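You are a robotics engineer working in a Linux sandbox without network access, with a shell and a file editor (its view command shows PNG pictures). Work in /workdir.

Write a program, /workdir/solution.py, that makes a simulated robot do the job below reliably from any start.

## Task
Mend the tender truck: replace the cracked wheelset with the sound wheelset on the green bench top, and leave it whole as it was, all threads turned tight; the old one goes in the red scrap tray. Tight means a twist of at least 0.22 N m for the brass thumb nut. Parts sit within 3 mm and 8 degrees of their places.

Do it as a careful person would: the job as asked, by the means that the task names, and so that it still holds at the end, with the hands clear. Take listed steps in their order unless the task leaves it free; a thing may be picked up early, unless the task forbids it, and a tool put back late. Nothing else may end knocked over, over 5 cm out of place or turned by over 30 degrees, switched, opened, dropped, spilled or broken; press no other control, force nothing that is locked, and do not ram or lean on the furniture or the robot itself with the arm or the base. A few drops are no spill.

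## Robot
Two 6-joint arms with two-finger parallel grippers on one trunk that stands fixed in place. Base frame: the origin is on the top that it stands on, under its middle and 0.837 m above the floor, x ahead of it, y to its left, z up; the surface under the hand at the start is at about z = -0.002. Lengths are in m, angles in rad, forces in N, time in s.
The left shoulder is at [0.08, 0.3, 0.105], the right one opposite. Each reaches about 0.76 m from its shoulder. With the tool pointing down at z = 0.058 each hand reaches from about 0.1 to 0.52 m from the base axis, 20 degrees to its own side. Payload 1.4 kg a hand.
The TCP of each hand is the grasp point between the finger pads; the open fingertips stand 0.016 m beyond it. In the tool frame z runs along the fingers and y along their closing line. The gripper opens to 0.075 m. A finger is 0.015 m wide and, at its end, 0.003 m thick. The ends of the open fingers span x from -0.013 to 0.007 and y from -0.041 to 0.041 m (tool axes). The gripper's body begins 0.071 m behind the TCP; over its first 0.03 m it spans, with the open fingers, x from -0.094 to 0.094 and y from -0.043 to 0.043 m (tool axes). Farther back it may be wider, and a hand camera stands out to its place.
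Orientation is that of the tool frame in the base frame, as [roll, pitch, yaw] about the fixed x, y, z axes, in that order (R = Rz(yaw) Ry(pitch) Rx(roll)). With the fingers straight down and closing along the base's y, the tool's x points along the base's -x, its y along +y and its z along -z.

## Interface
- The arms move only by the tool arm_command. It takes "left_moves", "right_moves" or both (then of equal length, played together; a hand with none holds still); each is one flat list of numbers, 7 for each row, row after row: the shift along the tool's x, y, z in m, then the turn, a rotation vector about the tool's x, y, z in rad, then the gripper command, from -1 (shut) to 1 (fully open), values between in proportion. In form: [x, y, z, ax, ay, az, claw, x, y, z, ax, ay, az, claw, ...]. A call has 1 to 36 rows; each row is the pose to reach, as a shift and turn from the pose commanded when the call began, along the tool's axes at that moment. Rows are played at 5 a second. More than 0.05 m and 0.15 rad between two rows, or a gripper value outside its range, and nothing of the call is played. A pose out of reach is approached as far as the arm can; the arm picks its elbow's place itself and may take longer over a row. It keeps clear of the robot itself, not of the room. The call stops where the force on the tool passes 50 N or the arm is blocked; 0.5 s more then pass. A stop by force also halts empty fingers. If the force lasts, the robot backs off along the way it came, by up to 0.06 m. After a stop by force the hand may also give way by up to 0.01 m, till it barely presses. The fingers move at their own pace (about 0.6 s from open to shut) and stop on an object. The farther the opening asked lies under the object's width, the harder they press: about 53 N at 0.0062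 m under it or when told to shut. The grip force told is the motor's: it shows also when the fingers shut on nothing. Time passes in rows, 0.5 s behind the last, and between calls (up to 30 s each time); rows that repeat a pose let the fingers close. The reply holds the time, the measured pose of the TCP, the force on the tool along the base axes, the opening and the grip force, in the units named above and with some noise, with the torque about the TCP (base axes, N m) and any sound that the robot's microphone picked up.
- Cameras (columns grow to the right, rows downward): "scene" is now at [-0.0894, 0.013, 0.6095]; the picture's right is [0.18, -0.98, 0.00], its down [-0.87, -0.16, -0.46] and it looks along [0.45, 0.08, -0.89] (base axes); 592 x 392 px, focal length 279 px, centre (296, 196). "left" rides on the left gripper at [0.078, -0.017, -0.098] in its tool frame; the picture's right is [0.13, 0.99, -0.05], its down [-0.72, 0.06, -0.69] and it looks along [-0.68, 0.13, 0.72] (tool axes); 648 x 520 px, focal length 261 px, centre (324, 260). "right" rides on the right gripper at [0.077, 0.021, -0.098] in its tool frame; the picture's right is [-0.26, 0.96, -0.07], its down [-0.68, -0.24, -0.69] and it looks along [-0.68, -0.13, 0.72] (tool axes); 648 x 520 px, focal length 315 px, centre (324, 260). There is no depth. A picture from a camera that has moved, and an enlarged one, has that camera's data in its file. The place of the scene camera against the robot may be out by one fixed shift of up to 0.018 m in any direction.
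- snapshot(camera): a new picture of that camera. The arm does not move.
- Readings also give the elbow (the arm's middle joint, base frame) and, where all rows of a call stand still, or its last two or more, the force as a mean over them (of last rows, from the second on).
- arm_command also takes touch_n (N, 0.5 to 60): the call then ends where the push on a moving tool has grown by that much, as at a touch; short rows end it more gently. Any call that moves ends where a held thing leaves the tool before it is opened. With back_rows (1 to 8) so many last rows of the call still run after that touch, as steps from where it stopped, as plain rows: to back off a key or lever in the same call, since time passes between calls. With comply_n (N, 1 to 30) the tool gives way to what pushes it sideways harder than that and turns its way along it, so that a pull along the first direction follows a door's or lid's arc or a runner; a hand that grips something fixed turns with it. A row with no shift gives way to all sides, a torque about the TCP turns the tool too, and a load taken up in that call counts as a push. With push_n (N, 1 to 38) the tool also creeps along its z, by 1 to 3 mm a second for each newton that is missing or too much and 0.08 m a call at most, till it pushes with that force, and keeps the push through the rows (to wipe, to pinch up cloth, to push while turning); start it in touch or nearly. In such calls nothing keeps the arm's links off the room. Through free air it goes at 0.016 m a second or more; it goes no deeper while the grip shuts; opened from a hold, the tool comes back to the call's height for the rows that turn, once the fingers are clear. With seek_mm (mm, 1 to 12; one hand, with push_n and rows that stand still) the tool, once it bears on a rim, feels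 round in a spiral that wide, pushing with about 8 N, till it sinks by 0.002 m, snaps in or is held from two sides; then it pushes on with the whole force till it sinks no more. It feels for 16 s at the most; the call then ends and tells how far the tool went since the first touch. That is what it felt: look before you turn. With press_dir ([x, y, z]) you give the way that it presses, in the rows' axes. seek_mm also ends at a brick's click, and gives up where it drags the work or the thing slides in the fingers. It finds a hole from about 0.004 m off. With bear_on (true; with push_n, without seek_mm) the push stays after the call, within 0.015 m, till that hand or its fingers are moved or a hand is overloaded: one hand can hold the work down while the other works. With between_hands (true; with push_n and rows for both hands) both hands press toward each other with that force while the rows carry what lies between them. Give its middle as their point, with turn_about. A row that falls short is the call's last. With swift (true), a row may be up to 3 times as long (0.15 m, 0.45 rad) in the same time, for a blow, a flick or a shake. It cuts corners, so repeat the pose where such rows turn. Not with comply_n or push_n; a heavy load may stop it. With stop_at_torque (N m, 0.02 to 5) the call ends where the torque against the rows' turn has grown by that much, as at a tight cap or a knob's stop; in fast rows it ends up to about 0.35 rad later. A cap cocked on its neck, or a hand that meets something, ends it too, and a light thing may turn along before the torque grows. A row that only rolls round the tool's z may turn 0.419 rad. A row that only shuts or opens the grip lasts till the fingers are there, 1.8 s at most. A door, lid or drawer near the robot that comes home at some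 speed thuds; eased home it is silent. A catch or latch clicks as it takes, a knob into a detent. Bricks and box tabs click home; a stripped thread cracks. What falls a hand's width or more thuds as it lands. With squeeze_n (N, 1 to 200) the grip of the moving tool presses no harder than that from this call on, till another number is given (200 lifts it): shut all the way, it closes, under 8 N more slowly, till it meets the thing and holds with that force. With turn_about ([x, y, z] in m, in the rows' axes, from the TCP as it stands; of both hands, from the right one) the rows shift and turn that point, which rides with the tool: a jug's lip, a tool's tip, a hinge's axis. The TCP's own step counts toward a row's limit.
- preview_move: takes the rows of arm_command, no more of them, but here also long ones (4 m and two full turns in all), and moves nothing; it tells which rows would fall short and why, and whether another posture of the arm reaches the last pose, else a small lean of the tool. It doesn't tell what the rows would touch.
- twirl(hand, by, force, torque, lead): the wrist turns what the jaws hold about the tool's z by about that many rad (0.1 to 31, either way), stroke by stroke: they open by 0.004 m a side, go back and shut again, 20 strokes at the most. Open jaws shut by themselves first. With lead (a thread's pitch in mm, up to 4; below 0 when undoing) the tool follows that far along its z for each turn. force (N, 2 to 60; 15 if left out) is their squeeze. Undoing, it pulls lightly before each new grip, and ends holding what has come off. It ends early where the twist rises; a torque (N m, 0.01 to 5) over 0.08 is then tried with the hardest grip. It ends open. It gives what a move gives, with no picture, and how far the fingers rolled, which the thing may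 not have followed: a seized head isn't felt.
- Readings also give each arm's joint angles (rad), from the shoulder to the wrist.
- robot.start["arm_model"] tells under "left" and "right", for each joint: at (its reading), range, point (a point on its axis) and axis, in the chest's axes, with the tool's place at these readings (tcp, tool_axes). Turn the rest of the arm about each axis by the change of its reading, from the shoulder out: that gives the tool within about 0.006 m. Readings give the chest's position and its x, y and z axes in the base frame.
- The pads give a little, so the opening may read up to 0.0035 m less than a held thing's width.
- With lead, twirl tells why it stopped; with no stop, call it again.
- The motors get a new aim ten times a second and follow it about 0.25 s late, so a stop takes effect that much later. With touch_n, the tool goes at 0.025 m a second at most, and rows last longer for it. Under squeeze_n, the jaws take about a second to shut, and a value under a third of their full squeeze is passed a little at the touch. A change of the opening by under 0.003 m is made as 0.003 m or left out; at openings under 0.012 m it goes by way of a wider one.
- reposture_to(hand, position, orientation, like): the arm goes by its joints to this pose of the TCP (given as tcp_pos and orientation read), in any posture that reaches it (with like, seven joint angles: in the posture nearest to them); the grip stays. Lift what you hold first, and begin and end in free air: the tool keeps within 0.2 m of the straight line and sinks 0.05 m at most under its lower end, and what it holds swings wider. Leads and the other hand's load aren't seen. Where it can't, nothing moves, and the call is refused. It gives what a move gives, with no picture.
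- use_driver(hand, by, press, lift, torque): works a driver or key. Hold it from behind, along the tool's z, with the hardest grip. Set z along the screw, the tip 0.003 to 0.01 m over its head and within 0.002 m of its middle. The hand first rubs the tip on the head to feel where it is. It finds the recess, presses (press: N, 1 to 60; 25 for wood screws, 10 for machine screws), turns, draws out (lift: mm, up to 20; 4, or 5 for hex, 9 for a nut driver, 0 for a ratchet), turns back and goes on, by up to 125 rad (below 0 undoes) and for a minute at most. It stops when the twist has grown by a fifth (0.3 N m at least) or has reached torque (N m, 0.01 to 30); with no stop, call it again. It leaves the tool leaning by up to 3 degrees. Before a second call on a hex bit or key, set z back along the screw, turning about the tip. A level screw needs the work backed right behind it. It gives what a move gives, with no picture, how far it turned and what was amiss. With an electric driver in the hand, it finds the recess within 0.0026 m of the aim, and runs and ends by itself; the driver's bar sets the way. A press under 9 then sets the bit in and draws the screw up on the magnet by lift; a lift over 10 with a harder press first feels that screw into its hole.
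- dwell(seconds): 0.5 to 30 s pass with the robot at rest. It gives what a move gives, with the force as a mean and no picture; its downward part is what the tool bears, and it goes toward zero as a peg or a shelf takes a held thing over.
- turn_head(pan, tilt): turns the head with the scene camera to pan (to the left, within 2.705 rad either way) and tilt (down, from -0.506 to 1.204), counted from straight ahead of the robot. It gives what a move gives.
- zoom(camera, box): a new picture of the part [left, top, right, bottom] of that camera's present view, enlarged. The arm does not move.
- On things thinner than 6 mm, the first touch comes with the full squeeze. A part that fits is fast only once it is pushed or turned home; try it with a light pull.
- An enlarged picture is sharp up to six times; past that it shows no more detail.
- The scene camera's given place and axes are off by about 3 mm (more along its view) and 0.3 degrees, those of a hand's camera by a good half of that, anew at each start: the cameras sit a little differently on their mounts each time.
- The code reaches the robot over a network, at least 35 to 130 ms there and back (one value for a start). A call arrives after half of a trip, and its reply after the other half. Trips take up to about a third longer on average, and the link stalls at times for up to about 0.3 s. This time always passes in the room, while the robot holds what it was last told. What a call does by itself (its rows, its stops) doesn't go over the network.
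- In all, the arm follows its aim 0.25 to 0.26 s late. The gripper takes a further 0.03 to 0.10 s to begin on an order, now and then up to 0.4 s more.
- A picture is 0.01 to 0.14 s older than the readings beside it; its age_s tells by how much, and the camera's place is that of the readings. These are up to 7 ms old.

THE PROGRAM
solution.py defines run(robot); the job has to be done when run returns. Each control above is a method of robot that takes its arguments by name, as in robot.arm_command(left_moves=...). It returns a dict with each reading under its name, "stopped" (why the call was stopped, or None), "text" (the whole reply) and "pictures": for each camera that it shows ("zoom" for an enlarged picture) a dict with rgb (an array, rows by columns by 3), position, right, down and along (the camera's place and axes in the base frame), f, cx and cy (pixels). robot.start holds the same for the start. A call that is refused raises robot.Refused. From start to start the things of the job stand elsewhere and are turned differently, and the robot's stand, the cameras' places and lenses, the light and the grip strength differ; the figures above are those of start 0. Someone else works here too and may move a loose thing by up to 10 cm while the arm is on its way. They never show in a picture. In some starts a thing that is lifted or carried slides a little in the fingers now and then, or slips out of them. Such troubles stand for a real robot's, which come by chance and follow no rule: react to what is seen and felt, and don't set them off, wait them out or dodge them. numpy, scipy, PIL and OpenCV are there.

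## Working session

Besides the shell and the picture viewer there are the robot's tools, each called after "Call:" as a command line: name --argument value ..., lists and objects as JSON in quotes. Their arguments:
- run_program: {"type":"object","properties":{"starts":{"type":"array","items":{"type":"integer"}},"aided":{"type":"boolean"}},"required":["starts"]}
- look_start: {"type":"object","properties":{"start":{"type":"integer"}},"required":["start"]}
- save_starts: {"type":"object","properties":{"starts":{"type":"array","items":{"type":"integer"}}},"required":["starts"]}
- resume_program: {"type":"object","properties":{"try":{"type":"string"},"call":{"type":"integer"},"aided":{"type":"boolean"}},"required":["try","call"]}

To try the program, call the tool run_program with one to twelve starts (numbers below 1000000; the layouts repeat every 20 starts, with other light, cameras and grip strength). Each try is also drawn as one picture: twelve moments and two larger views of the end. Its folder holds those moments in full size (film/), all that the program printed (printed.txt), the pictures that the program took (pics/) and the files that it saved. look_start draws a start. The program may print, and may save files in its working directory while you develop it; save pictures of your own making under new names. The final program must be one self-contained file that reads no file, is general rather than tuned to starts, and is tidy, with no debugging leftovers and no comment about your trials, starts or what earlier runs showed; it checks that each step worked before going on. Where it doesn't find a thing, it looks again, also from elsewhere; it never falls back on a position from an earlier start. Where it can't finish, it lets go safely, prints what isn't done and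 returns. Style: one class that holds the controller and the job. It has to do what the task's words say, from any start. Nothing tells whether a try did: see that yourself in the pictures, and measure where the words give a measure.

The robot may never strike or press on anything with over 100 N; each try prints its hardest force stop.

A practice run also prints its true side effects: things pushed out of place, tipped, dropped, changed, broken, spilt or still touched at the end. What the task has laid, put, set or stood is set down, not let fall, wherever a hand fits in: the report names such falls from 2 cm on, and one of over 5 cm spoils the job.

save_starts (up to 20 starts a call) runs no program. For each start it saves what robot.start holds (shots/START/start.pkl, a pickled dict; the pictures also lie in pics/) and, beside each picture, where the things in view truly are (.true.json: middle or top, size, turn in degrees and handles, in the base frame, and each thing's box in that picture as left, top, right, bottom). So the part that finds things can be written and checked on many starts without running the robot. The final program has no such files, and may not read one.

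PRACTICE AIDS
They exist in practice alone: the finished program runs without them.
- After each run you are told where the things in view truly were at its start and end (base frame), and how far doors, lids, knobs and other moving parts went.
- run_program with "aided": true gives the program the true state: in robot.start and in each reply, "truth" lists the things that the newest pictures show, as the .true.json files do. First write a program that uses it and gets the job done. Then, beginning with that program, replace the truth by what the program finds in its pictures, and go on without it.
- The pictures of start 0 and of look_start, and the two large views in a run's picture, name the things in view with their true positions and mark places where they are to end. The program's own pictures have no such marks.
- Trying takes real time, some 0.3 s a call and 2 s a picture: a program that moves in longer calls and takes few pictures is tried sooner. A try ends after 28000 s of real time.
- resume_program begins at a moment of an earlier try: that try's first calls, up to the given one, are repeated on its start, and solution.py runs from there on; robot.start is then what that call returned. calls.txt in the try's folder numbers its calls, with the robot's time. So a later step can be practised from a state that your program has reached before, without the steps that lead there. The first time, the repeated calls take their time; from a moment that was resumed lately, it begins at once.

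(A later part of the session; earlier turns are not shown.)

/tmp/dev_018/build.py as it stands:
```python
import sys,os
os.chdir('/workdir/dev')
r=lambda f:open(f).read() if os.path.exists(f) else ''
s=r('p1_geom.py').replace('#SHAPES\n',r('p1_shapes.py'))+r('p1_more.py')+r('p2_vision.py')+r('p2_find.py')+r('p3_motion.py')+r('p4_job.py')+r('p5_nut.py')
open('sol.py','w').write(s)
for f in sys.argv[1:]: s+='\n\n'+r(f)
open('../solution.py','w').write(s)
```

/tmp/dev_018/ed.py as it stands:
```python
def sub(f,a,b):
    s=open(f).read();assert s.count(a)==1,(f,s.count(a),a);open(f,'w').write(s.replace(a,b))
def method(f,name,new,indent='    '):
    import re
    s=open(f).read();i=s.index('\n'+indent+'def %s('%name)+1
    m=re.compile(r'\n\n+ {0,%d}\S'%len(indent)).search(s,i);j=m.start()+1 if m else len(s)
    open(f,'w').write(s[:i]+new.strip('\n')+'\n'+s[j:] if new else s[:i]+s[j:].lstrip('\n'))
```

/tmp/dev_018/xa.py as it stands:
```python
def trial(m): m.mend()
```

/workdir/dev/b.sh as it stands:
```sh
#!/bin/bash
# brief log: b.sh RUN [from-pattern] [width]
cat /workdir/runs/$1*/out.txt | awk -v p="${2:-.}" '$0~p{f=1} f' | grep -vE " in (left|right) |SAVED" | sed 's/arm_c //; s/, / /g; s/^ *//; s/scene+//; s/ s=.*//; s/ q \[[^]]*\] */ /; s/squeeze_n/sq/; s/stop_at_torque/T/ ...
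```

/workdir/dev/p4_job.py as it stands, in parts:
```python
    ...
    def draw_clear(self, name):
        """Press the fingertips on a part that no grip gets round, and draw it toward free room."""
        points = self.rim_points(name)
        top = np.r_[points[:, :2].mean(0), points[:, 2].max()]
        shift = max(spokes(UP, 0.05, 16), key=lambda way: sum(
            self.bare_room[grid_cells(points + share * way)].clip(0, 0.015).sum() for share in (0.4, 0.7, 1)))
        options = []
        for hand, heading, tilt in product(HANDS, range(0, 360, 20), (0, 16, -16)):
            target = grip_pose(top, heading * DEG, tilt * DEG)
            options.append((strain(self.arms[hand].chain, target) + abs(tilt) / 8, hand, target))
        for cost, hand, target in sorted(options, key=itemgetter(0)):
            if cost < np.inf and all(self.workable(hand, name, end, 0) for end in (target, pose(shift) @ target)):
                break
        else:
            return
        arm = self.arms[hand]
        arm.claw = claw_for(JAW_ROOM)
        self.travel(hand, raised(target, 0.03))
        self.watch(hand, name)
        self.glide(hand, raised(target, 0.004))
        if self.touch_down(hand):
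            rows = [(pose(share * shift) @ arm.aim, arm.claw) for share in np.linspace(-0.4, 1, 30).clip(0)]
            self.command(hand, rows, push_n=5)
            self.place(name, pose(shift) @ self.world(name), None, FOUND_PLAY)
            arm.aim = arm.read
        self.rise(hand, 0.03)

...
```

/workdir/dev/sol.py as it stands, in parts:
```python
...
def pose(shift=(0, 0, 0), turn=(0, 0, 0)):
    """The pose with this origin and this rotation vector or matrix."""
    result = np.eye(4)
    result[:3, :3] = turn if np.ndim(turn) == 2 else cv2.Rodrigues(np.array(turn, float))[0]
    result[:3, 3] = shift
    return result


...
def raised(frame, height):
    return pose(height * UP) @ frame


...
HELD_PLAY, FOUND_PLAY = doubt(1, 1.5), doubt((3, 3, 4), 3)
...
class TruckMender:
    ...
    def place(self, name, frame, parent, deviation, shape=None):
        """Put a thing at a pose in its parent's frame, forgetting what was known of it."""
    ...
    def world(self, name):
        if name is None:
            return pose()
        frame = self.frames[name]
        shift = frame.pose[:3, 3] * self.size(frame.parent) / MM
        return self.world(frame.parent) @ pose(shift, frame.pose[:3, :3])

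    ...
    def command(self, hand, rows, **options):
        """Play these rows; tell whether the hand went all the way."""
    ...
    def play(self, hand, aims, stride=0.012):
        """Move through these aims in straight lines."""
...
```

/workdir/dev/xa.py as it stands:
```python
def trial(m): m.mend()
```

```bash
cd /workdir/dev && ./b.sh 022 . 150 | head -90; python3 build.py dbg.py xa.py
```

```text
TROUBLE Looking again: resume.
294 416s r n1 aim[204.3 29.3 104.6] {'sq': 200} at [202.9 30.4 103.6] F [-0.7 1.2 0.1] gap 16.1 0.0 
295 422s r n28 aim[261.8 -304.4 185.7]  at [259.7 -304.2 184.2] F [-1.9 0.5 -2.4] gap 16.1 0.1 
fit@296 scene keeper=0.38
fit@297 scene keeper=0.53
hunt@299 scene keeper 0.95 [204.7 19.2 -2.6] 0.2
hunt@299 scene keeper 0.95 [204.7 19.2 -2.6] 0.2
REGAINED None
keeper [-60.3 -81.7 -55.2] [-0.3 -0.1 0.1] | true [0.205 0.019 0.0] -92.0 0 err [-0.5 0.2 2.4]
STEP keeper truck
PLAN none keeper
303 448s l n27 aim[204.5 8.3 60.0]  at [205.4 7.5 62.8] F [0.1 -0.1 1.4] gap 14.2 0.0 
fit@305 left keeper=0.97
keeper [-60.3 -81.6 -55.4] [-0.1 -0.3 0.1] | true [0.205 0.019 0.0] -92.0 0 err [-0.4 0.2 2.2]
306 450s l n3 aim[197.3 3.1 28.0]  at [198.7 3.2 27.6] F [1.8 -3.2 -0.6] gap 14.2 0.1 
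307 451s l n1 aim[197.3 3.1 25.0]  at [198.5 2.9 24.9] F [0.0 -1.3 0.7] gap 14.2 0.1 
308 452s l n1 aim[197.3 3.1 22.0]  at [198.6 3.0 24.3] F [0.9 -1.7 3.7] gap 14.2 0.0 
309 453s l n1 aim[197.3 3.1 19.0]  at [198.5 2.9 24.3] F [2.1 -1.9 5.0] gap 14.2 0.0 
310 453s l n1 aim[198.5 2.9 24.3]  at [198.7 3.3 24.4] F [-0.5 1.9 0.0] gap 14.2 0.0 
311 460s l n30 aim[148.6 -0.9 24.3] {'push_n': 5} at [166.8 -4.6 25.5] F [2.8 -1.1 5.9] gap 13.9 0.0 
312 462s l n5 aim[166.8 -4.6 55.5]  at [154.6 -1.5 39.0] F [0.0 0.7 -0.9] gap 14.2 0.1 
TROUBLE Looking again: no hand could move the keeper from where it was.
313 468s l n27 aim[260.6 302.1 181.9]  at [252.8 303.1 163.3] F [-1.4 -1.1 0.0] gap 14.2 0.1 
fit@314 scene keeper=0.39
fit@315 scene keeper=0.12
hunt@317 scene keeper 0.98 [184.4 19.3 -2.9] 0.2
hunt@317 scene keeper 0.98 [184.5 19.3 -2.9] 0.2
REGAINED None
keeper [-59.6 -102.4 -55.1] [-0.2 -0.2 12.2] | true [0.185 0.019 0.0] -80.0 0 err [-1.0 0.3 2.5]
STEP keeper truck
318 487s l n4 aim[260.6 302.1 181.9]  at [253.1 303.5 164.5] F [0.3 -0.1 0.8] gap 14.2 0.1 
PLAN keeper truck right tips [0.0 0.0 2.7] head -180.0 tilt 8.0 goal [282.6 -43.0 52.4] -92.1 0.4s 24
344 496s r n30 aim[176.8 40.5 61.0]  at [175.2 41.0 64.7] F [1.1 1.4 2.7] gap 59.5 0.0 
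fit@346 right keeper=0.98
keeper [-59.6 -101.9 -56.4] [0.3 0.0 12.2] | true [0.185 0.019 0.0] -80.0 0 err [-0.5 0.2 1.3]
347 498s r n2 aim[177.5 36.2 38.7]  at [176.2 36.8 38.3] F [-1.5 -2.6 -0.8] gap 59.5 0.0 
fit@349 right keeper=0.98
keeper [-59.5 -101.5 -57.0] [0.3 0.1 12.2] | true [0.185 0.019 0.0] -80.0 0 err [-0.2 0.2 0.7]
350 501s r n10 aim[180.7 34.0 19.1]  at [179.4 34.3 19.8] F [0.4 3.3 0.0] gap 59.5 0.0 
fit@352 right keeper=0.98
keeper [-59.5 -101.6 -56.9] [0.2 0.2 12.3] | true [0.185 0.019 0.0] -80.0 0 err [-0.3 0.2 0.8]
353 504s r n9 aim[180.1 34.3 18.3]  at [178.4 33.9 18.6] F [-0.6 -1.4 0.1] gap 59.5 0.0 
fit@355 right keeper=0.98
keeper [-59.5 -101.7 -56.9] [0.2 0.2 12.4] | true [0.185 0.019 0.0] -80.0 0 err [-0.3 0.2 0.8]
356 506s r n1 aim[180.1 34.3 18.3] {'sq': 200} at [178.5 34.2 18.8] F [-0.4 -3.2 0.0] gap 44.6 50.0 
357 508s r n9 aim[180.1 34.3 42.9]  at [179.2 33.2 39.0] F [0.1 -0.5 -1.7] gap 44.6 49.9 
fit@359 right keeper=0.96
keeper [-59.6 -100.5 -36.4] [0.9 -0.1 12.4] | true [0.186 0.019 0.02] -80.0 0 err [-0.2 0.2 1.1]
360 512s r n13 aim[277.2 -29.2 106.2]  at [276.2 -27.8 107.2] F [-0.3 -0.5 0.3] gap 44.6 49.8 
fit@362 right jig=0.90 truck=0.58 keeper=0.85 sound=0.78 spare=0.77
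keeper [-4.7 -5.7 36.1] [-1.5 0.7 0.1] | true [0.278 -0.038 0.091] -92.0 1 err [-0.7 -0.2 1.5]
363 516s r n10 aim[283.3 -32.2 92.8]  at [282.7 -32.2 90.9] F [1.1 1.9 0.0] gap 44.6 50.2 
fit@365 right jig=0.91 truck=0.65 keeper=0.96 sound=0.81 spare=0.76
keeper [-0.3 1.7 19.3] [0.0 -0.6 -0.3] | true [0.285 -0.043 0.075] -92.0 1 err [-0.4 0.3 1.1]
366 519s r n9 aim[282.6 -32.7 94.4]  at [281.2 -32.8 93.8] F [-2.0 -2.9 -1.9] gap 44.6 50.0 
fit@368 right jig=0.91 truck=0.64 keeper=0.96 sound=0.81 spare=0.72
keeper [0.3 0.6 22.2] [0.0 -0.1 -0.3] | true [0.284 -0.043 0.077] -92.0 0 err [-0.6 -0.2 1.8]
369 522s r n6 aim[282.6 -32.7 83.6]  at [281.9 -32.3 85.3] F [0.5 0.0 0.4] gap 44.6 49.8 
fit@371 right jig=0.91 truck=0.65 keeper=0.97 sound=0.81 spare=0.75
keeper [0.0 0.6 13.8] [0.1 -0.0 -0.3] | true [0.284 -0.043 0.069] -92.0 0 err [-0.5 0.1 1.6]
372 524s r n5 aim[282.6 -32.7 75.3]  at [281.5 -31.9 77.2] F [1.0 0.8 -0.1] gap 44.6 50.1 
fit@374 right jig=0.90 truck=0.68 keeper=0.97 sound=0.80 spare=0.76
keeper [-0.3 0.6 5.6] [0.1 -0.0 -0.1] | true [0.284 -0.043 0.061] -92.0 0 err [-0.5 0.4 1.4]
375 527s r n4 aim[282.6 -32.7 67.8]  at [281.2 -31.9 71.4] F [-0.5 -1.6 1.1] gap 44.6 50.1 
fit@377 right jig=0.89 truck=0.67 keeper=0.95 sound=0.77 spare=0.76
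keeper [0.2 0.1 -0.0] [-0.1 -0.1 -0.1] | true [0.284 -0.043 0.055] -92.0 0 err [-1.0 -0.2 1.9]
378 528s r n1 aim[282.5 -32.6 71.2]  at [281.1 -32.4 71.6] F [0.5 2.1 1.3] gap 44.6 49.7 
379 529s r n1 aim[282.5 -32.6 71.2] {'sq': 200} at [281.2 -32.4 71.6] F [0.2 0.3 0.6] gap 59.8 0.0 
380 531s r n5 aim[282.4 -30.2 96.0]  at [282.1 -31.1 95.5] F [-1.0 -2.0 -1.4] gap 59.8 0.0 
fit@382 right jig=0.90 truck=0.63 keeper=0.95 sound=0.77 spare=0.76
keeper [0.1 0.0 -0.1] [-0.0 -0.0 -0.1] | true [0.284 -0.043 0.055] -92.0 0 err [-1.0 -0.1 1.9]
383 537s r n23 aim[266.3 -308.8 181.5]  at [265.6 -309.1 180.2] F [1.6 -1.1 1.8] gap 59.8 0.0 
keeper [0.1 0.0 -0.1] [-0.0 -0.0 -0.1] | true [0.284 -0.043 0.055] -92.0 0 err [-1.0 -0.1 1.9]
real 127 s
```

```bash
cd /workdir/dev && python3 - <<'E'
from ed import *
sub('p4_job.py','''            rows = [(pose(share * shift) @ arm.aim, arm.claw) for share in np.linspace(-0.4, 1, 30).clip(0)]
            self.command(hand, rows, push_n=5)
            self.place(name, pose(shift) @ self.world(name), None, FOUND_PLAY)
            arm.aim = arm.read
''','''            pressing = raised(arm.aim, -0.014)
            self.play(hand, [pressing, pose(shift) @ pressing], 0.0025)
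            self.play(hand, [arm.read])
            self.place(name, pose(shift) @ self.world(name), None, FOUND_PLAY)
''')
E
python3 build.py dbg.py xa.py
```

```text
(no output)
```

Call:
run_program --starts '[33,37,39,43,30,34,38,22,26,27,29,32]' --aided true

```text
start 33: the program ran to its end; ended at 868 s after 374 calls; force stops 0; side effects: none; picture: runs/023_start33/film.png
truly, at the start (base frame, m): sound wheelset middle [0.207, -0.032, 0.051], turned -93.0 degrees; sound wheelset middle [0.253, -0.319, 0.028], turned -63.0 degrees; maple keeper plate middle [0.204, -0.09, 0.062], turned -93.0 degrees; brass thumb nut middle [0.204, -0.09, 0.075], turned -93.0 degrees; cracked wheelset middle [0.2, -0.148, 0.051], turned -93.0 degrees; red scrap tray top [0.223, 0.16, 0.001], turned -81.0 degrees; notched wheelset holder middle [0.254, -0.319, 0.015], turned -63.0 degrees; round smokebox front middle [0.285, -0.446, 0.023], turned -85.0 degrees; tender truck leaflet middle [0.464, -0.151, 0.154], turned -96.0 degrees; red scrap tray middle [0.223, 0.16, 0.011], turned -81.0 degrees; walnut tender truck middle [0.204, -0.09, 0.041], turned -93.0 degrees; brass bell middle [0.038, -0.618, 0.028], turned -99.0 degrees
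truly, at the end (base frame, m): sound wheelset middle [0.208, -0.033, 0.051], turned -93.0 degrees; sound wheelset middle [0.253, -0.319, 0.028], turned -63.0 degrees; maple keeper plate middle [0.204, -0.091, 0.062], turned -93.0 degrees; brass thumb nut middle [0.185, -0.111, 0.08], turned -98.0 degrees; cracked wheelset middle [0.202, -0.148, 0.051], turned -93.0 degrees; red scrap tray top [0.223, 0.16, 0.001], turned -81.0 degrees; notched wheelset holder middle [0.254, -0.319, 0.015], turned -63.0 degrees; round smokebox front middle [0.285, -0.446, 0.023], turned -85.0 degrees; red scrap tray middle [0.223, 0.16, 0.011], turned -81.0 degrees; walnut tender truck middle [0.204, -0.091, 0.041], turned -93.0 degrees; tender truck leaflet middle [0.517, -0.153, 0.154], turned -90.0 degrees; brass bell middle [0.038, -0.618, 0.028], turned -99.0 degrees
Stopped: there is no getting on with the nut. Not done: take the thumb nut off; take the keeper plate off; scrap the cracked wheelset; fit the sound wheelset; put the keeper plate back; put the nut on and tighten it; centre the wheelsets; check the work.

start 37: the program ran to its end; ended at 704 s after 833 calls; force stops 0; side effects: none; picture: runs/023_start37/film.png
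truly, at the start (base frame, m): sound wheelset middle [0.333, -0.036, 0.048], turned -90.0 degrees; sound wheelset middle [0.346, -0.336, 0.025], turned -61.0 degrees; maple keeper plate middle [0.333, -0.093, 0.058], turned -90.0 degrees; brass thumb nut middle [0.333, -0.093, 0.071], turned -90.0 degrees; cracked wheelset middle [0.332, -0.15, 0.048], turned -90.0 degrees; red scrap tray top [0.332, 0.148, -0.001], turned -89.0 degrees; notched wheelset holder middle [0.346, -0.335, 0.013], turned -61.0 degrees; round smokebox front middle [0.419, -0.433, 0.019], turned -36.0 degrees; red scrap tray middle [0.332, 0.148, 0.009], turned -89.0 degrees; tender truck leaflet middle [0.599, -0.198, 0.129], turned -84.0 degrees; walnut tender truck middle [0.333, -0.093, 0.039], turned -90.0 degrees; brass bell middle [0.195, -0.557, 0.022], turned -83.0 degrees; tall oak dome middle [0.202, -0.614, 0.026], turned -83.0 degrees; long dowel-hole holder middle [0.205, -0.639, 0.003], turned -83.0 degrees; red headlamp middle [0.209, -0.672, 0.021], turned 7.0 degrees; banded locomotive boiler middle [0.349, -0.724, 0.051], turned -99.0 degrees
truly, at the end (base frame, m): sound wheelset middle [0.334, -0.036, 0.048], turned -90.0 degrees; sound wheelset middle [0.332, -0.149, 0.048], turned 90.0 degrees; maple keeper plate middle [0.333, -0.093, 0.058], turned -90.0 degrees; brass thumb nut middle [0.333, -0.092, 0.071], turned 105.0 degrees; cracked wheelset middle [0.333, 0.143, 0.026], turned -90.0 degrees; notched wheelset holder middle [0.346, -0.336, 0.013], turned -61.0 degrees; round smokebox front middle [0.419, -0.433, 0.019], turned -36.0 degrees; red scrap tray middle [0.332, 0.148, 0.009], turned -89.0 degrees; walnut tender truck middle [0.333, -0.092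, 0.039], turned -90.0 degrees; brass bell middle [0.195, -0.557, 0.022], turned -83.0 degrees; tall oak dome middle [0.202, -0.614, 0.026], turned -83.0 degrees; tender truck leaflet middle [0.599, -0.198, 0.129], turned -84.0 degrees; long dowel-hole holder middle [0.205, -0.639, 0.003], turned -83.0 degrees; red headlamp middle [0.209, -0.672, 0.021], turned 7.0 degrees; banded locomotive boiler middle [0.349, -0.724, 0.051], turned -99.0 degrees
The truck is mended, and the cracked wheelset lies in the scrap tray.

start 39: the program ran to its end; ended at 693 s after 814 calls; force stops 0; side effects: none; picture: runs/023_start39/film.png
truly, at the start (base frame, m): sound wheelset middle [0.321, -0.006, 0.044], turned -91.0 degrees; sound wheelset middle [0.169, -0.19, 0.021], turned -72.0 degrees; maple keeper plate middle [0.32, -0.061, 0.054], turned -91.0 degrees; brass thumb nut middle [0.32, -0.061, 0.066], turned -91.0 degrees; cracked wheelset middle [0.319, -0.117, 0.044], turned -91.0 degrees; red scrap tray top [0.299, 0.175, -0.005], turned -91.0 degrees; round smokebox front middle [0.359, -0.454, 0.015], turned -47.0 degrees; red scrap tray middle [0.299, 0.175, 0.004], turned -91.0 degrees; tender truck leaflet middle [0.592, -0.163, 0.114], turned -92.0 degrees; walnut tender truck middle [0.32, -0.061, 0.034], turned -91.0 degrees; notched wheelset holder middle [0.169, -0.191, 0.009], turned -72.0 degrees; brass bell middle [0.213, -0.562, 0.018], turned -111.0 degrees; tall oak dome middle [0.193, -0.613, 0.022], turned -111.0 degrees; long dowel-hole holder middle [0.184, -0.636, 0.0], turned -111.0 degrees; red headlamp middle [0.172, -0.665, 0.017], turned -21.0 degrees
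truly, at the end (base frame, m): sound wheelset middle [0.321, -0.005, 0.044], turned -91.0 degrees; sound wheelset middle [0.32, -0.116, 0.044], turned -91.0 degrees; maple keeper plate middle [0.32, -0.061, 0.054], turned -91.0 degrees; brass thumb nut middle [0.32, -0.061, 0.066], turned -170.0 degrees; cracked wheelset middle [0.3, 0.17, 0.021], turned -90.0 degrees; red scrap tray top [0.299, 0.175, -0.005], turned -91.0 degrees; round smokebox front middle [0.359, -0.454, 0.015], turned -47.0 degrees; notched wheelset holder middle [0.169, -0.191, 0.009], turned -72.0 degrees; red scrap tray middle [0.299, 0.175, 0.004], turned -91.0 degrees; brass bell middle [0.213, -0.562, 0.018], turned -111.0 degrees; walnut tender truck middle [0.32, -0.061, 0.034], turned -91.0 degrees; tender truck leaflet middle [0.592, -0.163, 0.114], turned -92.0 degrees; long dowel-hole holder middle [0.184, -0.636, 0.0], turned -111.0 degrees
The truck is mended, and the cracked wheelset lies in the scrap tray.

start 43: the program ran to its end; ended at 659 s after 785 calls; force stops 0; side effects: none; picture: runs/023_start43/film.png
truly, at the start (base frame, m): sound wheelset middle [0.311, 0.022, 0.044], turned -94.0 degrees; sound wheelset middle [0.243, -0.245, 0.021], turned 59.0 degrees; maple keeper plate middle [0.307, -0.033, 0.054], turned -94.0 degrees; brass thumb nut middle [0.307, -0.033, 0.066], turned -94.0 degrees; cracked wheelset middle [0.303, -0.089, 0.044], turned -94.0 degrees; red scrap tray top [0.331, 0.203, -0.004], turned -95.0 degrees; round smokebox front middle [0.332, -0.37, 0.014], turned -69.0 degrees; red scrap tray middle [0.331, 0.203, 0.005], turned -95.0 degrees; notched wheelset holder middle [0.243, -0.244, 0.009], turned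 -121.0 degrees; tender truck leaflet middle [0.569, -0.077, 0.112], turned -98.0 degrees; walnut tender truck middle [0.307, -0.033, 0.034], turned -94.0 degrees; brass bell middle [0.119, -0.488, 0.017], turned -86.0 degrees; banded locomotive boiler middle [0.332, -0.652, 0.044], turned -86.0 degrees; tall oak dome middle [0.123, -0.543, 0.021], turned -86.0 degrees; long dowel-hole holder middle [0.125, -0.568, 0.0], turned -86.0 degrees; red headlamp middle [0.127, -0.599, 0.016], turned 4.0 degrees
truly, at the end (base frame, m): sound wheelset middle [0.311, 0.023, 0.044], turned -94.0 degrees; sound wheelset middle [0.304, -0.088, 0.044], turned 86.0 degrees; maple keeper plate middle [0.308, -0.033, 0.054], turned -94.0 degrees; brass thumb nut middle [0.307, -0.033, 0.066], turned 99.0 degrees; cracked wheelset middle [0.332, 0.214, 0.022], turned -66.0 degrees; red scrap tray top [0.331, 0.203, -0.004], turned -95.0 degrees; notched wheelset holder middle [0.243, -0.245, 0.009], turned -121.0 degrees; round smokebox front middle [0.332, -0.37, 0.014], turned -69.0 degrees; red scrap tray middle [0.331, 0.203, 0.005], turned -95.0 degrees; brass bell middle [0.119, -0.488, 0.017], turned -86.0 degrees; tall oak dome middle [0.123, -0.543, 0.021], turned -86.0 degrees; walnut tender truck middle [0.307, -0.033, 0.034], turned -94.0 degrees; long dowel-hole holder middle [0.125, -0.568, 0.0], turned -86.0 degrees; red headlamp middle [0.127, -0.599, 0.016], turned 4.0 degrees; banded locomotive boiler middle [0.332, -0.652, 0.044], turned -86.0 degrees; tender truck leaflet middle [0.569, -0.077, 0.112], turned -98.0 degrees
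The truck is mended, and the cracked wheelset lies in the scrap tray.

start 30: the program ran to its end; ended at 848 s after 902 calls; force stops 0; side effects: none; picture: runs/023_start30/film.png
truly, at the start (base frame, m): sound wheelset middle [0.345, 0.072, 0.055], turned -86.0 degrees; sound wheelset middle [0.352, -0.251, 0.031], turned -112.0 degrees; maple keeper plate middle [0.35, 0.014, 0.065], turned -86.0 degrees; brass thumb nut middle [0.35, 0.014, 0.078], turned -86.0 degrees; cracked wheelset middle [0.354, -0.044, 0.055], turned -86.0 degrees; red scrap tray top [0.315, 0.256, 0.004], turned -86.0 degrees; notched wheelset holder middle [0.351, -0.252, 0.018], turned -112.0 degrees; red scrap tray middle [0.315, 0.256, 0.013], turned -86.0 degrees; round smokebox front middle [0.398, -0.414, 0.024], turned -32.0 degrees; brass bell middle [0.268, -0.529, 0.028], turned -100.0 degrees; walnut tender truck middle [0.35, 0.014, 0.045], turned -86.0 degrees; tender truck leaflet middle [0.611, -0.057, 0.138], turned -88.0 degrees; tall oak dome middle [0.258, -0.585, 0.033], turned -100.0 degrees; long dowel-hole holder middle [0.254, -0.609, 0.009], turned -100.0 degrees; banded locomotive boiler middle [0.452, -0.689, 0.059], turned -92.0 degrees
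truly, at the end (base frame, m): sound wheelset middle [0.347, 0.072, 0.055], turned -86.0 degrees; sound wheelset middle [0.354, -0.044, 0.055], turned -86.0 degrees; maple keeper plate middle [0.35, 0.014, 0.065], turned -85.0 degrees; brass thumb nut middle [0.35, 0.014, 0.078], turned -65.0 degrees; cracked wheelset middle [0.319, 0.265, 0.031], turned -56.0 degrees; notched wheelset holder middle [0.351, -0.252, 0.018], turned -112.0 degrees; red scrap tray middle [0.315, 0.256, 0.013], turned -86.0 degrees; round smokebox front middle [0.398, -0.414, 0.024], turned -32.0 degrees; brass bell middle [0.268, -0.529, 0.028], turned -100.0 degrees; tall oak dome middle [0.258, -0.585, 0.033], turned -100.0 degrees; long dowel-hole holder middle [0.254, -0.609, 0.009], turned -100.0 degrees; walnut tender truck middle [0.35, 0.014, 0.045], turned -86.0 degrees; red headlamp middle [0.248, -0.641, 0.027], turned -10.0 degrees; tender truck leaflet middle [0.611, -0.057, 0.138], turned -88.0 degrees; banded locomotive boiler middle [0.452, -0.689, 0.059], turned -92.0 degrees
The truck is mended, and the cracked wheelset lies in the scrap tray.

start 34: the program ran to its end; ended at 706 s after 799 calls; force stops 0; side effects: none; picture: runs/023_start34/film.png
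truly, at the start (base frame, m): sound wheelset middle [0.353, 0.058, 0.051], turned -95.0 degrees; sound wheelset middle [0.24, -0.174, 0.028], turned -60.0 degrees; maple keeper plate middle [0.348, 0.001, 0.061], turned -95.0 degrees; brass thumb nut middle [0.348, 0.001, 0.074], turned -95.0 degrees; cracked wheelset middle [0.342, -0.056, 0.051], turned -95.0 degrees; red scrap tray top [0.381, 0.236, 0.002], turned -103.0 degrees; red scrap tray middle [0.381, 0.236, 0.012], turned -103.0 degrees; round smokebox front middle [0.395, -0.454, 0.024], turned -78.0 degrees; notched wheelset holder middle [0.24, -0.175, 0.015], turned -60.0 degrees; tender truck leaflet middle [0.597, 0.11, 0.136], turned -104.0 degrees; tall oak dome middle [0.255, -0.518, 0.033], turned -124.0 degrees; long dowel-hole holder middle [0.241, -0.539, 0.007], turned -124.0 degrees; walnut tender truck middle [0.348, 0.001, 0.041], turned -95.0 degrees; red headlamp middle [0.222, -0.566, 0.027], turned -34.0 degrees; banded locomotive boiler middle [0.317, -0.708, 0.062], turned -111.0 degrees; locomotive boiler leaflet middle [0.587, -0.7, 0.136], turned -95.0 degrees
truly, at the end (base frame, m): sound wheelset middle [0.354, 0.058, 0.051], turned -96.0 degrees; sound wheelset middle [0.343, -0.055, 0.051], turned -95.0 degrees; maple keeper plate middle [0.348, 0.001, 0.061], turned -95.0 degrees; brass thumb nut middle [0.348, 0.001, 0.074], turned -118.0 degrees; cracked wheelset middle [0.387, 0.237, 0.029], turned -72.0 degrees; brass bell middle [0.287, -0.469, 0.028], turned -124.0 degrees; red scrap tray middle [0.381, 0.236, 0.012], turned -103.0 degrees; notched wheelset holder middle [0.24, -0.174, 0.015], turned -60.0 degrees; round smokebox front middle [0.395, -0.454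, 0.024], turned -78.0 degrees; tall oak dome middle [0.255, -0.518, 0.033], turned -124.0 degrees; long dowel-hole holder middle [0.241, -0.539, 0.007], turned -124.0 degrees; walnut tender truck middle [0.348, 0.001, 0.041], turned -95.0 degrees; tender truck leaflet middle [0.597, 0.11, 0.136], turned -104.0 degrees; banded locomotive boiler middle [0.317, -0.708, 0.062], turned -111.0 degrees
The truck is mended, and the cracked wheelset lies in the scrap tray.

start 38: the program ran to its end; ended at 844 s after 857 calls; force stops 0; side effects: none; picture: runs/023_start38/film.png
truly, at the start (base frame, m): sound wheelset middle [0.334, 0.063, 0.053], turned -84.0 degrees; sound wheelset middle [0.265, -0.187, 0.029], turned -56.0 degrees; maple keeper plate middle [0.341, 0.006, 0.063], turned -84.0 degrees; brass thumb nut middle [0.341, 0.006, 0.076], turned -84.0 degrees; cracked wheelset middle [0.347, -0.052, 0.053], turned -84.0 degrees; red scrap tray top [0.309, 0.253, 0.002], turned -88.0 degrees; red scrap tray middle [0.309, 0.253, 0.012], turned -88.0 degrees; round smokebox front middle [0.484, -0.383, 0.022], turned -33.0 degrees; notched wheelset holder middle [0.265, -0.188, 0.016], turned -56.0 degrees; tender truck leaflet middle [0.585, 0.088, 0.131], turned -71.0 degrees; tall oak dome middle [0.26, -0.525, 0.03], turned -68.0 degrees; long dowel-hole holder middle [0.27, -0.549, 0.007], turned -68.0 degrees; walnut tender truck middle [0.341, 0.006, 0.043], turned -84.0 degrees; red headlamp middle [0.282, -0.579, 0.025], turned 22.0 degrees; banded locomotive boiler middle [0.484, -0.641, 0.056], turned -86.0 degrees
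truly, at the end (base frame, m): sound wheelset middle [0.335, 0.063, 0.052], turned -84.0 degrees; sound wheelset middle [0.347, -0.051, 0.052], turned 96.0 degrees; maple keeper plate middle [0.341, 0.006, 0.063], turned -83.0 degrees; brass thumb nut middle [0.341, 0.006, 0.076], turned 2.0 degrees; cracked wheelset middle [0.31, 0.266, 0.03], turned -59.0 degrees; red scrap tray middle [0.309, 0.253, 0.012], turned -88.0 degrees; notched wheelset holder middle [0.265, -0.188, 0.016], turned -56.0 degrees; brass bell middle [0.239, -0.471, 0.026], turned -68.0 degrees; tall oak dome middle [0.26, -0.525, 0.03], turned -68.0 degrees; round smokebox front middle [0.484, -0.383, 0.022], turned -33.0 degrees; long dowel-hole holder middle [0.27, -0.549, 0.007], turned -68.0 degrees; red headlamp middle [0.282, -0.579, 0.025], turned 22.0 degrees; walnut tender truck middle [0.341, 0.006, 0.043], turned -84.0 degrees; tender truck leaflet middle [0.585, 0.088, 0.131], turned -71.0 degrees; banded locomotive boiler middle [0.484, -0.641, 0.056], turned -86.0 degrees
The truck is mended, and the cracked wheelset lies in the scrap tray.

start 22: the program ran to its end; ended at 722 s after 859 calls; force stops 0; side effects: none; picture: runs/023_start22/film.png
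truly, at the start (base frame, m): sound wheelset middle [0.332, 0.019, 0.051], turned -89.0 degrees; sound wheelset middle [0.362, -0.201, 0.028], turned -69.0 degrees; maple keeper plate middle [0.334, -0.037, 0.061], turned -89.0 degrees; brass thumb nut middle [0.334, -0.037, 0.073], turned -89.0 degrees; cracked wheelset middle [0.335, -0.093, 0.051], turned -89.0 degrees; red scrap tray top [0.327, 0.206, 0.003], turned -94.0 degrees; notched wheelset holder middle [0.362, -0.201, 0.016], turned -69.0 degrees; red scrap tray middle [0.327, 0.206, 0.012], turned -94.0 degrees; round smokebox front middle [0.459, -0.445, 0.025], turned -113.0 degrees; walnut tender truck middle [0.334, -0.037, 0.041], turned -89.0 degrees; brass bell middle [0.252, -0.549, 0.028], turned -125.0 degrees; tender truck leaflet middle [0.571, -0.025, 0.153], turned -78.0 degrees; tall oak dome middle [0.222, -0.593, 0.032], turned -125.0 degrees; long dowel-hole holder middle [0.208, -0.612, 0.008], turned -125.0 degrees; red headlamp middle [0.191, -0.636, 0.027], turned -35.0 degrees; locomotive boiler leaflet middle [0.614, -0.681, 0.153], turned -85.0 degrees
truly, at the end (base frame, m): sound wheelset middle [0.332, 0.019, 0.051], turned -88.0 degrees; sound wheelset middle [0.335, -0.092, 0.051], turned 92.0 degrees; maple keeper plate middle [0.334, -0.037, 0.061], turned -88.0 degrees; brass thumb nut middle [0.334, -0.037, 0.073], turned -44.0 degrees; cracked wheelset middle [0.329, 0.219, 0.029], turned -65.0 degrees; red scrap tray top [0.327, 0.206, 0.003], turned -94.0 degrees; red scrap tray middle [0.327, 0.206, 0.012], turned -94.0 degrees; notched wheelset holder middle [0.362, -0.201, 0.016], turned -69.0 degrees; brass bell middle [0.252, -0.549, 0.028], turned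 -125.0 degrees; round smokebox front middle [0.459, -0.445, 0.025], turned -113.0 degrees; tall oak dome middle [0.222, -0.593, 0.032], turned -125.0 degrees; long dowel-hole holder middle [0.208, -0.612, 0.008], turned -125.0 degrees; walnut tender truck middle [0.334, -0.037, 0.041], turned -89.0 degrees; red headlamp middle [0.191, -0.636, 0.027], turned -35.0 degrees; tender truck leaflet middle [0.571, -0.025, 0.153], turned -78.0 degrees; banded locomotive boiler middle [0.403, -0.733, 0.06], turned -99.0 degrees
The truck is mended, and the cracked wheelset lies in the scrap tray.

start 26: the program ran to its end; ended at 712 s after 837 calls; force stops 0; side effects: none; picture: runs/023_start26/film.png
truly, at the start (base frame, m): sound wheelset middle [0.336, 0.025, 0.045], turned -85.0 degrees; sound wheelset middle [0.23, -0.105, 0.024], turned 71.0 degrees; maple keeper plate middle [0.341, -0.028, 0.055], turned -85.0 degrees; brass thumb nut middle [0.341, -0.028, 0.067], turned -85.0 degrees; cracked wheelset middle [0.346, -0.081, 0.045], turned -85.0 degrees; red scrap tray top [0.314, 0.196, -0.001], turned -86.0 degrees; round smokebox front middle [0.392, -0.37, 0.019], turned -38.0 degrees; red scrap tray middle [0.314, 0.196, 0.009], turned -86.0 degrees; notched wheelset holder middle [0.229, -0.105, 0.012], turned -109.0 degrees; walnut tender truck middle [0.341, -0.028, 0.036], turned -85.0 degrees; tender truck leaflet middle [0.588, -0.063, 0.122], turned -88.0 degrees; long dowel-hole holder middle [0.283, -0.551, 0.004], turned -99.0 degrees; red headlamp middle [0.278, -0.579, 0.022], turned -9.0 degrees; banded locomotive boiler middle [0.447, -0.621, 0.054], turned -81.0 degrees; locomotive boiler leaflet middle [0.678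, -0.647, 0.122], turned -84.0 degrees
truly, at the end (base frame, m): sound wheelset middle [0.335, 0.026, 0.045], turned -85.0 degrees; sound wheelset middle [0.345, -0.081, 0.045], turned 95.0 degrees; maple keeper plate middle [0.341, -0.028, 0.055], turned -85.0 degrees; brass thumb nut middle [0.341, -0.028, 0.067], turned -101.0 degrees; cracked wheelset middle [0.319, 0.192, 0.024], turned -86.0 degrees; red scrap tray top [0.314, 0.196, -0.001], turned -86.0 degrees; round smokebox front middle [0.392, -0.37, 0.019], turned -38.0 degrees; red scrap tray middle [0.314, 0.196, 0.009], turned -86.0 degrees; brass bell middle [0.294, -0.48, 0.023], turned -99.0 degrees; tall oak dome middle [0.286, -0.529, 0.027], turned -99.0 degrees; notched wheelset holder middle [0.229, -0.105, 0.012], turned -109.0 degrees; long dowel-hole holder middle [0.283, -0.551, 0.004], turned -99.0 degrees; red headlamp middle [0.278, -0.579, 0.022], turned -9.0 degrees; walnut tender truck middle [0.341, -0.028, 0.036], turned -85.0 degrees; banded locomotive boiler middle [0.447, -0.621, 0.054], turned -81.0 degrees; tender truck leaflet middle [0.588, -0.063, 0.122], turned -88.0 degrees
The truck is mended, and the cracked wheelset lies in the scrap tray.

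start 27: the program ran to its end; ended at 948 s after 1155 calls; force stops 0; side effects: none; picture: runs/023_start27/film.png
truly, at the start (base frame, m): sound wheelset middle [0.251, 0.06, 0.043], turned -88.0 degrees; sound wheelset middle [0.174, -0.194, 0.022], turned 105.0 degrees; maple keeper plate middle [0.253, 0.007, 0.052], turned -88.0 degrees; brass thumb nut middle [0.253, 0.007, 0.064], turned -88.0 degrees; cracked wheelset middle [0.255, -0.045, 0.043], turned -88.0 degrees; red scrap tray top [0.23, 0.224, -0.002], turned -91.0 degrees; round smokebox front middle [0.373, -0.326, 0.017], turned -102.0 degrees; red scrap tray middle [0.23, 0.224, 0.007], turned -91.0 degrees; tender truck leaflet middle [0.472, -0.045, 0.116], turned -83.0 degrees; notched wheelset holder middle [0.174, -0.194, 0.01], turned -75.0 degrees; locomotive boiler leaflet middle [0.506, -0.594, 0.116], turned -77.0 degrees; red headlamp middle [0.17, -0.505, 0.019], turned 56.0 degrees; tall oak dome middle [0.13, -0.474, 0.025], turned -38.0 degrees; long dowel-hole holder middle [0.147, -0.488, 0.002], turned -38.0 degrees; walnut tender truck middle [0.253, 0.007, 0.034], turned -88.0 degrees; banded locomotive boiler middle [0.305, -0.621, 0.049], turned -93.0 degrees
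truly, at the end (base frame, m): sound wheelset middle [0.251, 0.06, 0.043], turned -89.0 degrees; sound wheelset middle [0.255, -0.044, 0.043], turned 92.0 degrees; maple keeper plate middle [0.253, 0.008, 0.052], turned -88.0 degrees; brass thumb nut middle [0.253, 0.008, 0.064], turned 170.0 degrees; cracked wheelset middle [0.221, 0.238, 0.022], turned -90.0 degrees; red scrap tray top [0.23, 0.224, -0.002], turned -91.0 degrees; round smokebox front middle [0.373, -0.326, 0.017], turned -102.0 degrees; red scrap tray middle [0.23, 0.224, 0.007], turned -91.0 degrees; notched wheelset holder middle [0.174, -0.194, 0.01], turned -75.0 degrees; brass bell middle [0.09, -0.444, 0.02], turned -38.0 degrees; long dowel-hole holder middle [0.147, -0.488, 0.002], turned -38.0 degrees; banded locomotive boiler middle [0.305, -0.621, 0.049], turned -93.0 degrees; walnut tender truck middle [0.253, 0.008, 0.034], turned -88.0 degrees; tender truck leaflet middle [0.472, -0.045, 0.116], turned -83.0 degrees; locomotive boiler leaflet middle [0.506, -0.594, 0.116], turned -77.0 degrees
The truck is mended, and the cracked wheelset lies in the scrap tray.

start 29: the program ran to its end; ended at 758 s after 875 calls; force stops 0; side effects: none; picture: runs/023_start29/film.png
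truly, at the start (base frame, m): sound wheelset middle [0.302, 0.056, 0.05], turned -88.0 degrees; sound wheelset middle [0.228, -0.247, 0.027], turned -119.0 degrees; maple keeper plate middle [0.304, 0.0, 0.06], turned -88.0 degrees; brass thumb nut middle [0.304, 0.0, 0.072], turned -88.0 degrees; cracked wheelset middle [0.306, -0.055, 0.05], turned -88.0 degrees; red scrap tray top [0.291, 0.232, 0.002], turned -88.0 degrees; round smokebox front middle [0.351, -0.336, 0.023], turned -131.0 degrees; red scrap tray middle [0.291, 0.232, 0.012], turned -88.0 degrees; notched wheelset holder middle [0.228, -0.248, 0.015], turned -119.0 degrees; brass bell middle [0.215, -0.481, 0.028], turned -108.0 degrees; banded locomotive boiler middle [0.346, -0.598, 0.062], turned -98.0 degrees; tall oak dome middle [0.198, -0.533, 0.033], turned -108.0 degrees; walnut tender truck middle [0.304, 0.0, 0.04], turned -88.0 degrees; tender truck leaflet middle [0.537, 0.005, 0.139], turned -79.0 degrees; locomotive boiler leaflet middle [0.588, -0.589, 0.139], turned -89.0 degrees; long dowel-hole holder middle [0.19, -0.556, 0.007], turned -108.0 degrees
truly, at the end (base frame, m): sound wheelset middle [0.301, 0.056, 0.05], turned -88.0 degrees; sound wheelset middle [0.305, -0.056, 0.05], turned -88.0 degrees; maple keeper plate middle [0.304, 0.0, 0.06], turned -88.0 degrees; brass thumb nut middle [0.304, 0.0, 0.072], turned 0.0 degrees; cracked wheelset middle [0.295, 0.234, 0.028], turned -88.0 degrees; red scrap tray top [0.291, 0.232, 0.002], turned -88.0 degrees; round smokebox front middle [0.351, -0.336, 0.023], turned -131.0 degrees; notched wheelset holder middle [0.228, -0.248, 0.015], turned -119.0 degrees; red scrap tray middle [0.291, 0.232, 0.012], turned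 -88.0 degrees; brass bell middle [0.215, -0.481, 0.028], turned -108.0 degrees; long dowel-hole holder middle [0.19, -0.556, 0.007], turned -108.0 degrees; banded locomotive boiler middle [0.346, -0.598, 0.062], turned -98.0 degrees; walnut tender truck middle [0.304, 0.0, 0.04], turned -88.0 degrees; tender truck leaflet middle [0.537, 0.005, 0.139], turned -79.0 degrees; locomotive boiler leaflet middle [0.588, -0.589, 0.139], turned -89.0 degrees
The truck is mended, and the cracked wheelset lies in the scrap tray.

start 32: the program ran to its end; ended at 751 s after 863 calls; force stops 0; side effects: none; picture: runs/023_start32/film.png
truly, at the start (base frame, m): sound wheelset middle [0.313, 0.075, 0.047], turned -88.0 degrees; sound wheelset middle [0.361, -0.212, 0.023], turned 100.0 degrees; maple keeper plate middle [0.315, 0.018, 0.057], turned -88.0 degrees; brass thumb nut middle [0.315, 0.018, 0.07], turned -88.0 degrees; cracked wheelset middle [0.318, -0.04, 0.047], turned -88.0 degrees; red scrap tray top [0.303, 0.245, -0.004], turned -88.0 degrees; notched wheelset holder middle [0.361, -0.213, 0.01], turned -80.0 degrees; round smokebox front middle [0.442, -0.395, 0.016], turned -140.0 degrees; red scrap tray middle [0.303, 0.245, 0.005], turned -88.0 degrees; tender truck leaflet middle [0.543, 0.053, 0.13], turned -85.0 degrees; tall oak dome middle [0.227, -0.512, 0.023], turned -105.0 degrees; walnut tender truck middle [0.315, 0.018, 0.037], turned -88.0 degrees; long dowel-hole holder middle [0.221, -0.536, 0.001], turned -105.0 degrees; banded locomotive boiler middle [0.393, -0.622, 0.048], turned -76.0 degrees; red headlamp middle [0.213, -0.567, 0.018], turned -15.0 degrees; locomotive boiler leaflet middle [0.653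, -0.653, 0.13], turned -88.0 degrees
truly, at the end (base frame, m): sound wheelset middle [0.313, 0.075, 0.047], turned -88.0 degrees; sound wheelset middle [0.316, -0.04, 0.047], turned 93.0 degrees; maple keeper plate middle [0.315, 0.017, 0.057], turned -88.0 degrees; brass thumb nut middle [0.315, 0.017, 0.07], turned -16.0 degrees; cracked wheelset middle [0.301, 0.255, 0.023], turned -58.0 degrees; red scrap tray middle [0.303, 0.245, 0.005], turned -88.0 degrees; brass bell middle [0.242, -0.457, 0.019], turned -105.0 degrees; notched wheelset holder middle [0.361, -0.213, 0.01], turned -80.0 degrees; round smokebox front middle [0.442, -0.395, 0.016], turned -140.0 degrees; tall oak dome middle [0.227, -0.512, 0.023], turned -105.0 degrees; long dowel-hole holder middle [0.221, -0.536, 0.001], turned -105.0 degrees; red headlamp middle [0.213, -0.567, 0.018], turned -15.0 degrees; walnut tender truck middle [0.315, 0.017, 0.037], turned -88.0 degrees; banded locomotive boiler middle [0.393, -0.622, 0.048], turned -76.0 degrees; tender truck leaflet middle [0.543, 0.053, 0.13], turned -85.0 degrees
The truck is mended, and the cracked wheelset lies in the scrap tray.
```

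```bash
cd /workdir/dev; python3 sm.py 023; ./b.sh 023_start33 "STEP nut" 170 | head -70
```

```text
start22 |und@19 |nut>be@131 |kee>be@241 |cra>tr@305 |spa>tr@365 |kee>tr@443 |nut>tr@554 |tig@690 real 953 s
start26 |und@19 |nut>be@129 |kee>be@246 |cra>tr@310 |spa>tr@371 |kee>tr@438 |nut>tr@541 |tig@685 real 924 s
start27 |und@21 |nut>be@117 TROUBLE@253(nut does not come) ->truck |und@254 LEFT@265 LEFT@276 LEFT@287 |nut>be@300 |kee>be@439 |cra>tr@509 |spa>tr@565 |kee>tr@642 |nut>tr@749 TROUBLE@839(nut lies otherwise than) ->None |nut>tr@842 |tig@965 real 1222 s
start29 |und@19 |nut>be@134 |kee>be@260 |cra>tr@324 |spa>tr@380 |kee>tr@447 TROUBLE@516(keeper lies otherwise than) ->None |kee>tr@519 |nut>tr@620 |tig@747 real 1032 s
start30 |und@19 |nut>be@152 |kee>be@253 |cra>tr@312 |spa>tr@365 |kee>tr@427 |nut>tr@542 |tig@696 real 1059 s
start32 |und@19 |nut>be@128 |kee>be@255 |cra>tr@319 |spa>tr@372 |kee>tr@451 |nut>tr@550 |tig@682 real 1026 s
start33 |und@19 TROUBLE@123(nut is not where) ->None |nut>be@145 TROUBLE@180(nut lies otherwise than) ->None |nut>be@200 TROUBLE@225(nut lies otherwise than) ->None |nut>be@228 TROUBLE@249(nut lies otherwise than) ->None |nut>be@252 TROUBLE@267(nut lies otherwise than) ->None |nut>be@270 TROUBLE@298(fingers do not get) ->None |nut>be@301 TROUBLE@323(nut lies otherwise than) ->None |nut>be@326 TROUBLE@348(nut lies otherwise than) ->None |nut>be@351 TROUBLE@351(hand could move the) ->None |nut>be@351 TROUBLE@351(hand could move the) ->None |nut>be@351 TROUBLE@351(hand could move the) ->None |nut>be@351 TROUBLE@351(hand could move the) TROUBLE@351(no getting on with) real 1404 s
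start34 |und@19 |nut>be@136 |kee>be@240 |cra>tr@300 |spa>tr@351 |kee>tr@428 |nut>tr@521 |tig@646 real 940 s
start37 |und@19 |nut>be@130 |kee>be@237 |cra>tr@308 |spa>tr@370 |kee>tr@442 |nut>tr@544 |tig@677 real 926 s
start38 |und@19 |nut>be@158 |kee>be@262 |cra>tr@321 |spa>tr@377 |kee>tr@465 |nut>tr@568 |tig@692 real 1048 s
start39 |und@19 |nut>be@135 |kee>be@264 |cra>tr@330 |spa>tr@396 |kee>tr@469 |nut>tr@567 |tig@701 real 923 s
start43 |und@19 |nut>be@133 |kee>be@259 |cra>tr@322 |spa>tr@374 |kee>tr@435 |nut>tr@538 |tig@672 real 897 s
STEP nut bench
151 382s r n19 aim[264.9 -317.0 183.3]  at [264.3 -315.9 181.6] F [0.1 0.6 -1.2] gap 75.0 0.0 
PLAN nut bench right tips [-2.4 0.0 9.7] head -180.0 tilt 54.0 goal [320.0 30.0 -0.6] -93.3 0.8s 26
179 395s r n36 aim[155.9 -110.7 139.2]  at [156.1 -111.7 139.2] F [1.4 -0.4 1.4] gap 42.0 0.0 
180 396s r n2 aim[152.8 -104.8 132.3]  at [153.4 -105.1 133.3] F [0.1 -1.0 0.3] gap 42.0 0.1 
fit@182 right nut=0.63
nut [64.8 -25.6 20.8] [28.2 110.9 -116.9] | true [0.185 -0.111 0.08] -98.0 90 err [-19.7 -46.8 -0.6]
TROUBLE Looking again: the nut lies otherwise than it seemed.
183 404s r n36 aim[261.7 -311.2 181.9]  at [260.3 -311.1 180.3] F [-1.1 1.2 -2.1] gap 42.0 0.0 
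184 405s r n2 aim[264.9 -317.0 183.3]  at [262.8 -317.4 182.3] F [-1.7 0.5 -1.1] gap 42.0 0.1 
fit@185 scene nut=0.17
fit@186 scene nut=0.30
hunt@188 scene nut 0.70 [178.9 -110.4 77.2] 35.3
hunt@189 scene nut 0.71 [174.9 -108.7 85.1] 94.9
hunt@190 scene nut 0.70 [142.5 -137.4 94.4] 111.9
hunt@191 scene nut 0.69 [178.7 -110.4 77.2] 95.8
hunt@192 scene nut 0.74 [193.0 -111.3 84.8] 84.4
hunt@193 scene nut 0.18 [222.8 -150.5 65.2] 60.3
hunt@194 scene nut 0.73 [177.0 -109.5 80.7] 33.0
hunt@195 scene nut 0.16 [80.7 -210.5 -3.1] 0.1
hunt@195 scene nut 0.52 [92.8 -213.4 -27.2] 106.7
hunt@196 scene nut 0.69 [175.6 -109.1 83.6] 96.6
hunt@197 scene nut 0.33 [423.8 -328.4 -2.6] 0.1
hunt@197 scene nut 0.76 [418.6 -369.1 49.1] 46.7
hunt@199 scene nut 0.33 [423.7 -328.1 -2.9] 0.2
hunt@199 scene nut 0.75 [419.0 -368.8 53.4] 133.2
200 527s r n16 aim[170.4 -157.6 130.8]  at [169.4 -159.5 131.3] F [-0.1 -2.2 -0.2] gap 75.0 0.1 
hunt@201 right nut 0.24 [162.5 -148.5 -1.8] 0.1
hunt@201 right nut 0.68 [141.2 -156.6 76.4] 71.9
fit@202 scene nut=0.00
fit@203 scene nut=0.00
fit@204 scene nut=0.00
fit@205 scene nut=0.00
REGAINED None
nut [247.6 226.7 3.4] [50.7 -142.0 60.8] | true [0.185 -0.111 0.08] -98.0 90 err [241.8 -258.9 -23.2]
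STEP nut bench
206 545s r n16 aim[264.9 -317.0 183.3]  at [264.1 -317.8 182.2] F [-2.9 0.6 -3.0] gap 75.0 0.1 
PLAN nut bench right tips [-4.0 0.0 9.7] head 0.0 tilt 106.0 goal [20.0 -135.0 9.3] 26.7 0.7s 17
225 552s r n13 aim[399.9 -366.3 105.0]  at [402.0 -364.6 116.5] F [-0.5 0.5 3.5] gap 42.0 0.0 
fit@227 right nut=0.69
nut [225.0 220.1 -40.3] [52.4 -145.0 61.0] | true [0.185 -0.111 0.08] -98.0 90 err [235.7 -234.1 -69.4]
TROUBLE Looking again: the nut lies otherwise than it seemed.
228 556s r n13 aim[264.9 -317.0 183.3]  at [264.8 -318.6 180.7] F [0.1 -1.3 -0.7] gap 42.0 0.1 
fit@229 scene nut=0.19
hunt@231 scene nut 0.35 [447.5 -330.3 -2.2] 0.2
hunt@231 scene nut 0.78 [430.1 -363.6 64.4] 46.0
hunt@232 scene nut 0.37 [445.1 -336.2 -0.8] 0.0
hunt@232 scene nut 0.78 [443.6 -376.2 41.5] 45.4
hunt@233 scene nut 0.35 [446.9 -333.7 -2.0] 0.3
hunt@233 scene nut 0.77 [427.8 -366.3 66.7] 46.1
hunt@234 scene nut 0.10 [401.9 -396.5 -2.2] 0.1
hunt@234 scene nut 0.80 [446.5 -383.4 38.0] 45.3
hunt@235 scene nut 0.36 [446.8 -333.7 -1.7] 0.2
hunt@235 scene nut 0.72 [456.2 -291.3 34.0] 44.7
hunt@236 scene nut 0.15 [399.1 -395.2 -2.5] 0.1
hunt@236 scene nut 0.98 [414.3 -354.9 81.3] 46.0
fit@237 scene nut=0.52
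fit@238 scene nut=0.49
fit@239 scene nut=0.77
fit@240 scene nut=0.76
REGAINED None
nut [234.6 209.7 20.4] [-46.4 -1.8 -4.3] | true [0.185 -0.111 0.08] -98.0 90 err [235.1 -244.3 6.9]
STEP nut bench
PLAN nut bench right tips [-2.4 0.0 9.7] head -180.0 tilt 54.0 goal [320.0 -105.0 0.6] -93.3 0.3s 7
249 645s r n13 aim[412.2 -353.9 144.2]  at [408.2 -351.2 153.2] F [0.3 0.1 2.5] gap 42.0 0.0 
fit@251 right nut=0.71
nut [232.0 218.6 31.8] [-45.8 -2.9 -3.9] | true [0.185 -0.111 0.08] -98.0 90 err [244.2 -241.7 19.5]
TROUBLE Looking again: the nut lies otherwise than it seemed.
252 649s r n13 aim[265.7 -313.6 181.9]  at [267.7 -315.5 181.7] F [1.3 -0.1 0.3] gap 42.0 0.0 
fit@253 scene nut=0.21
```

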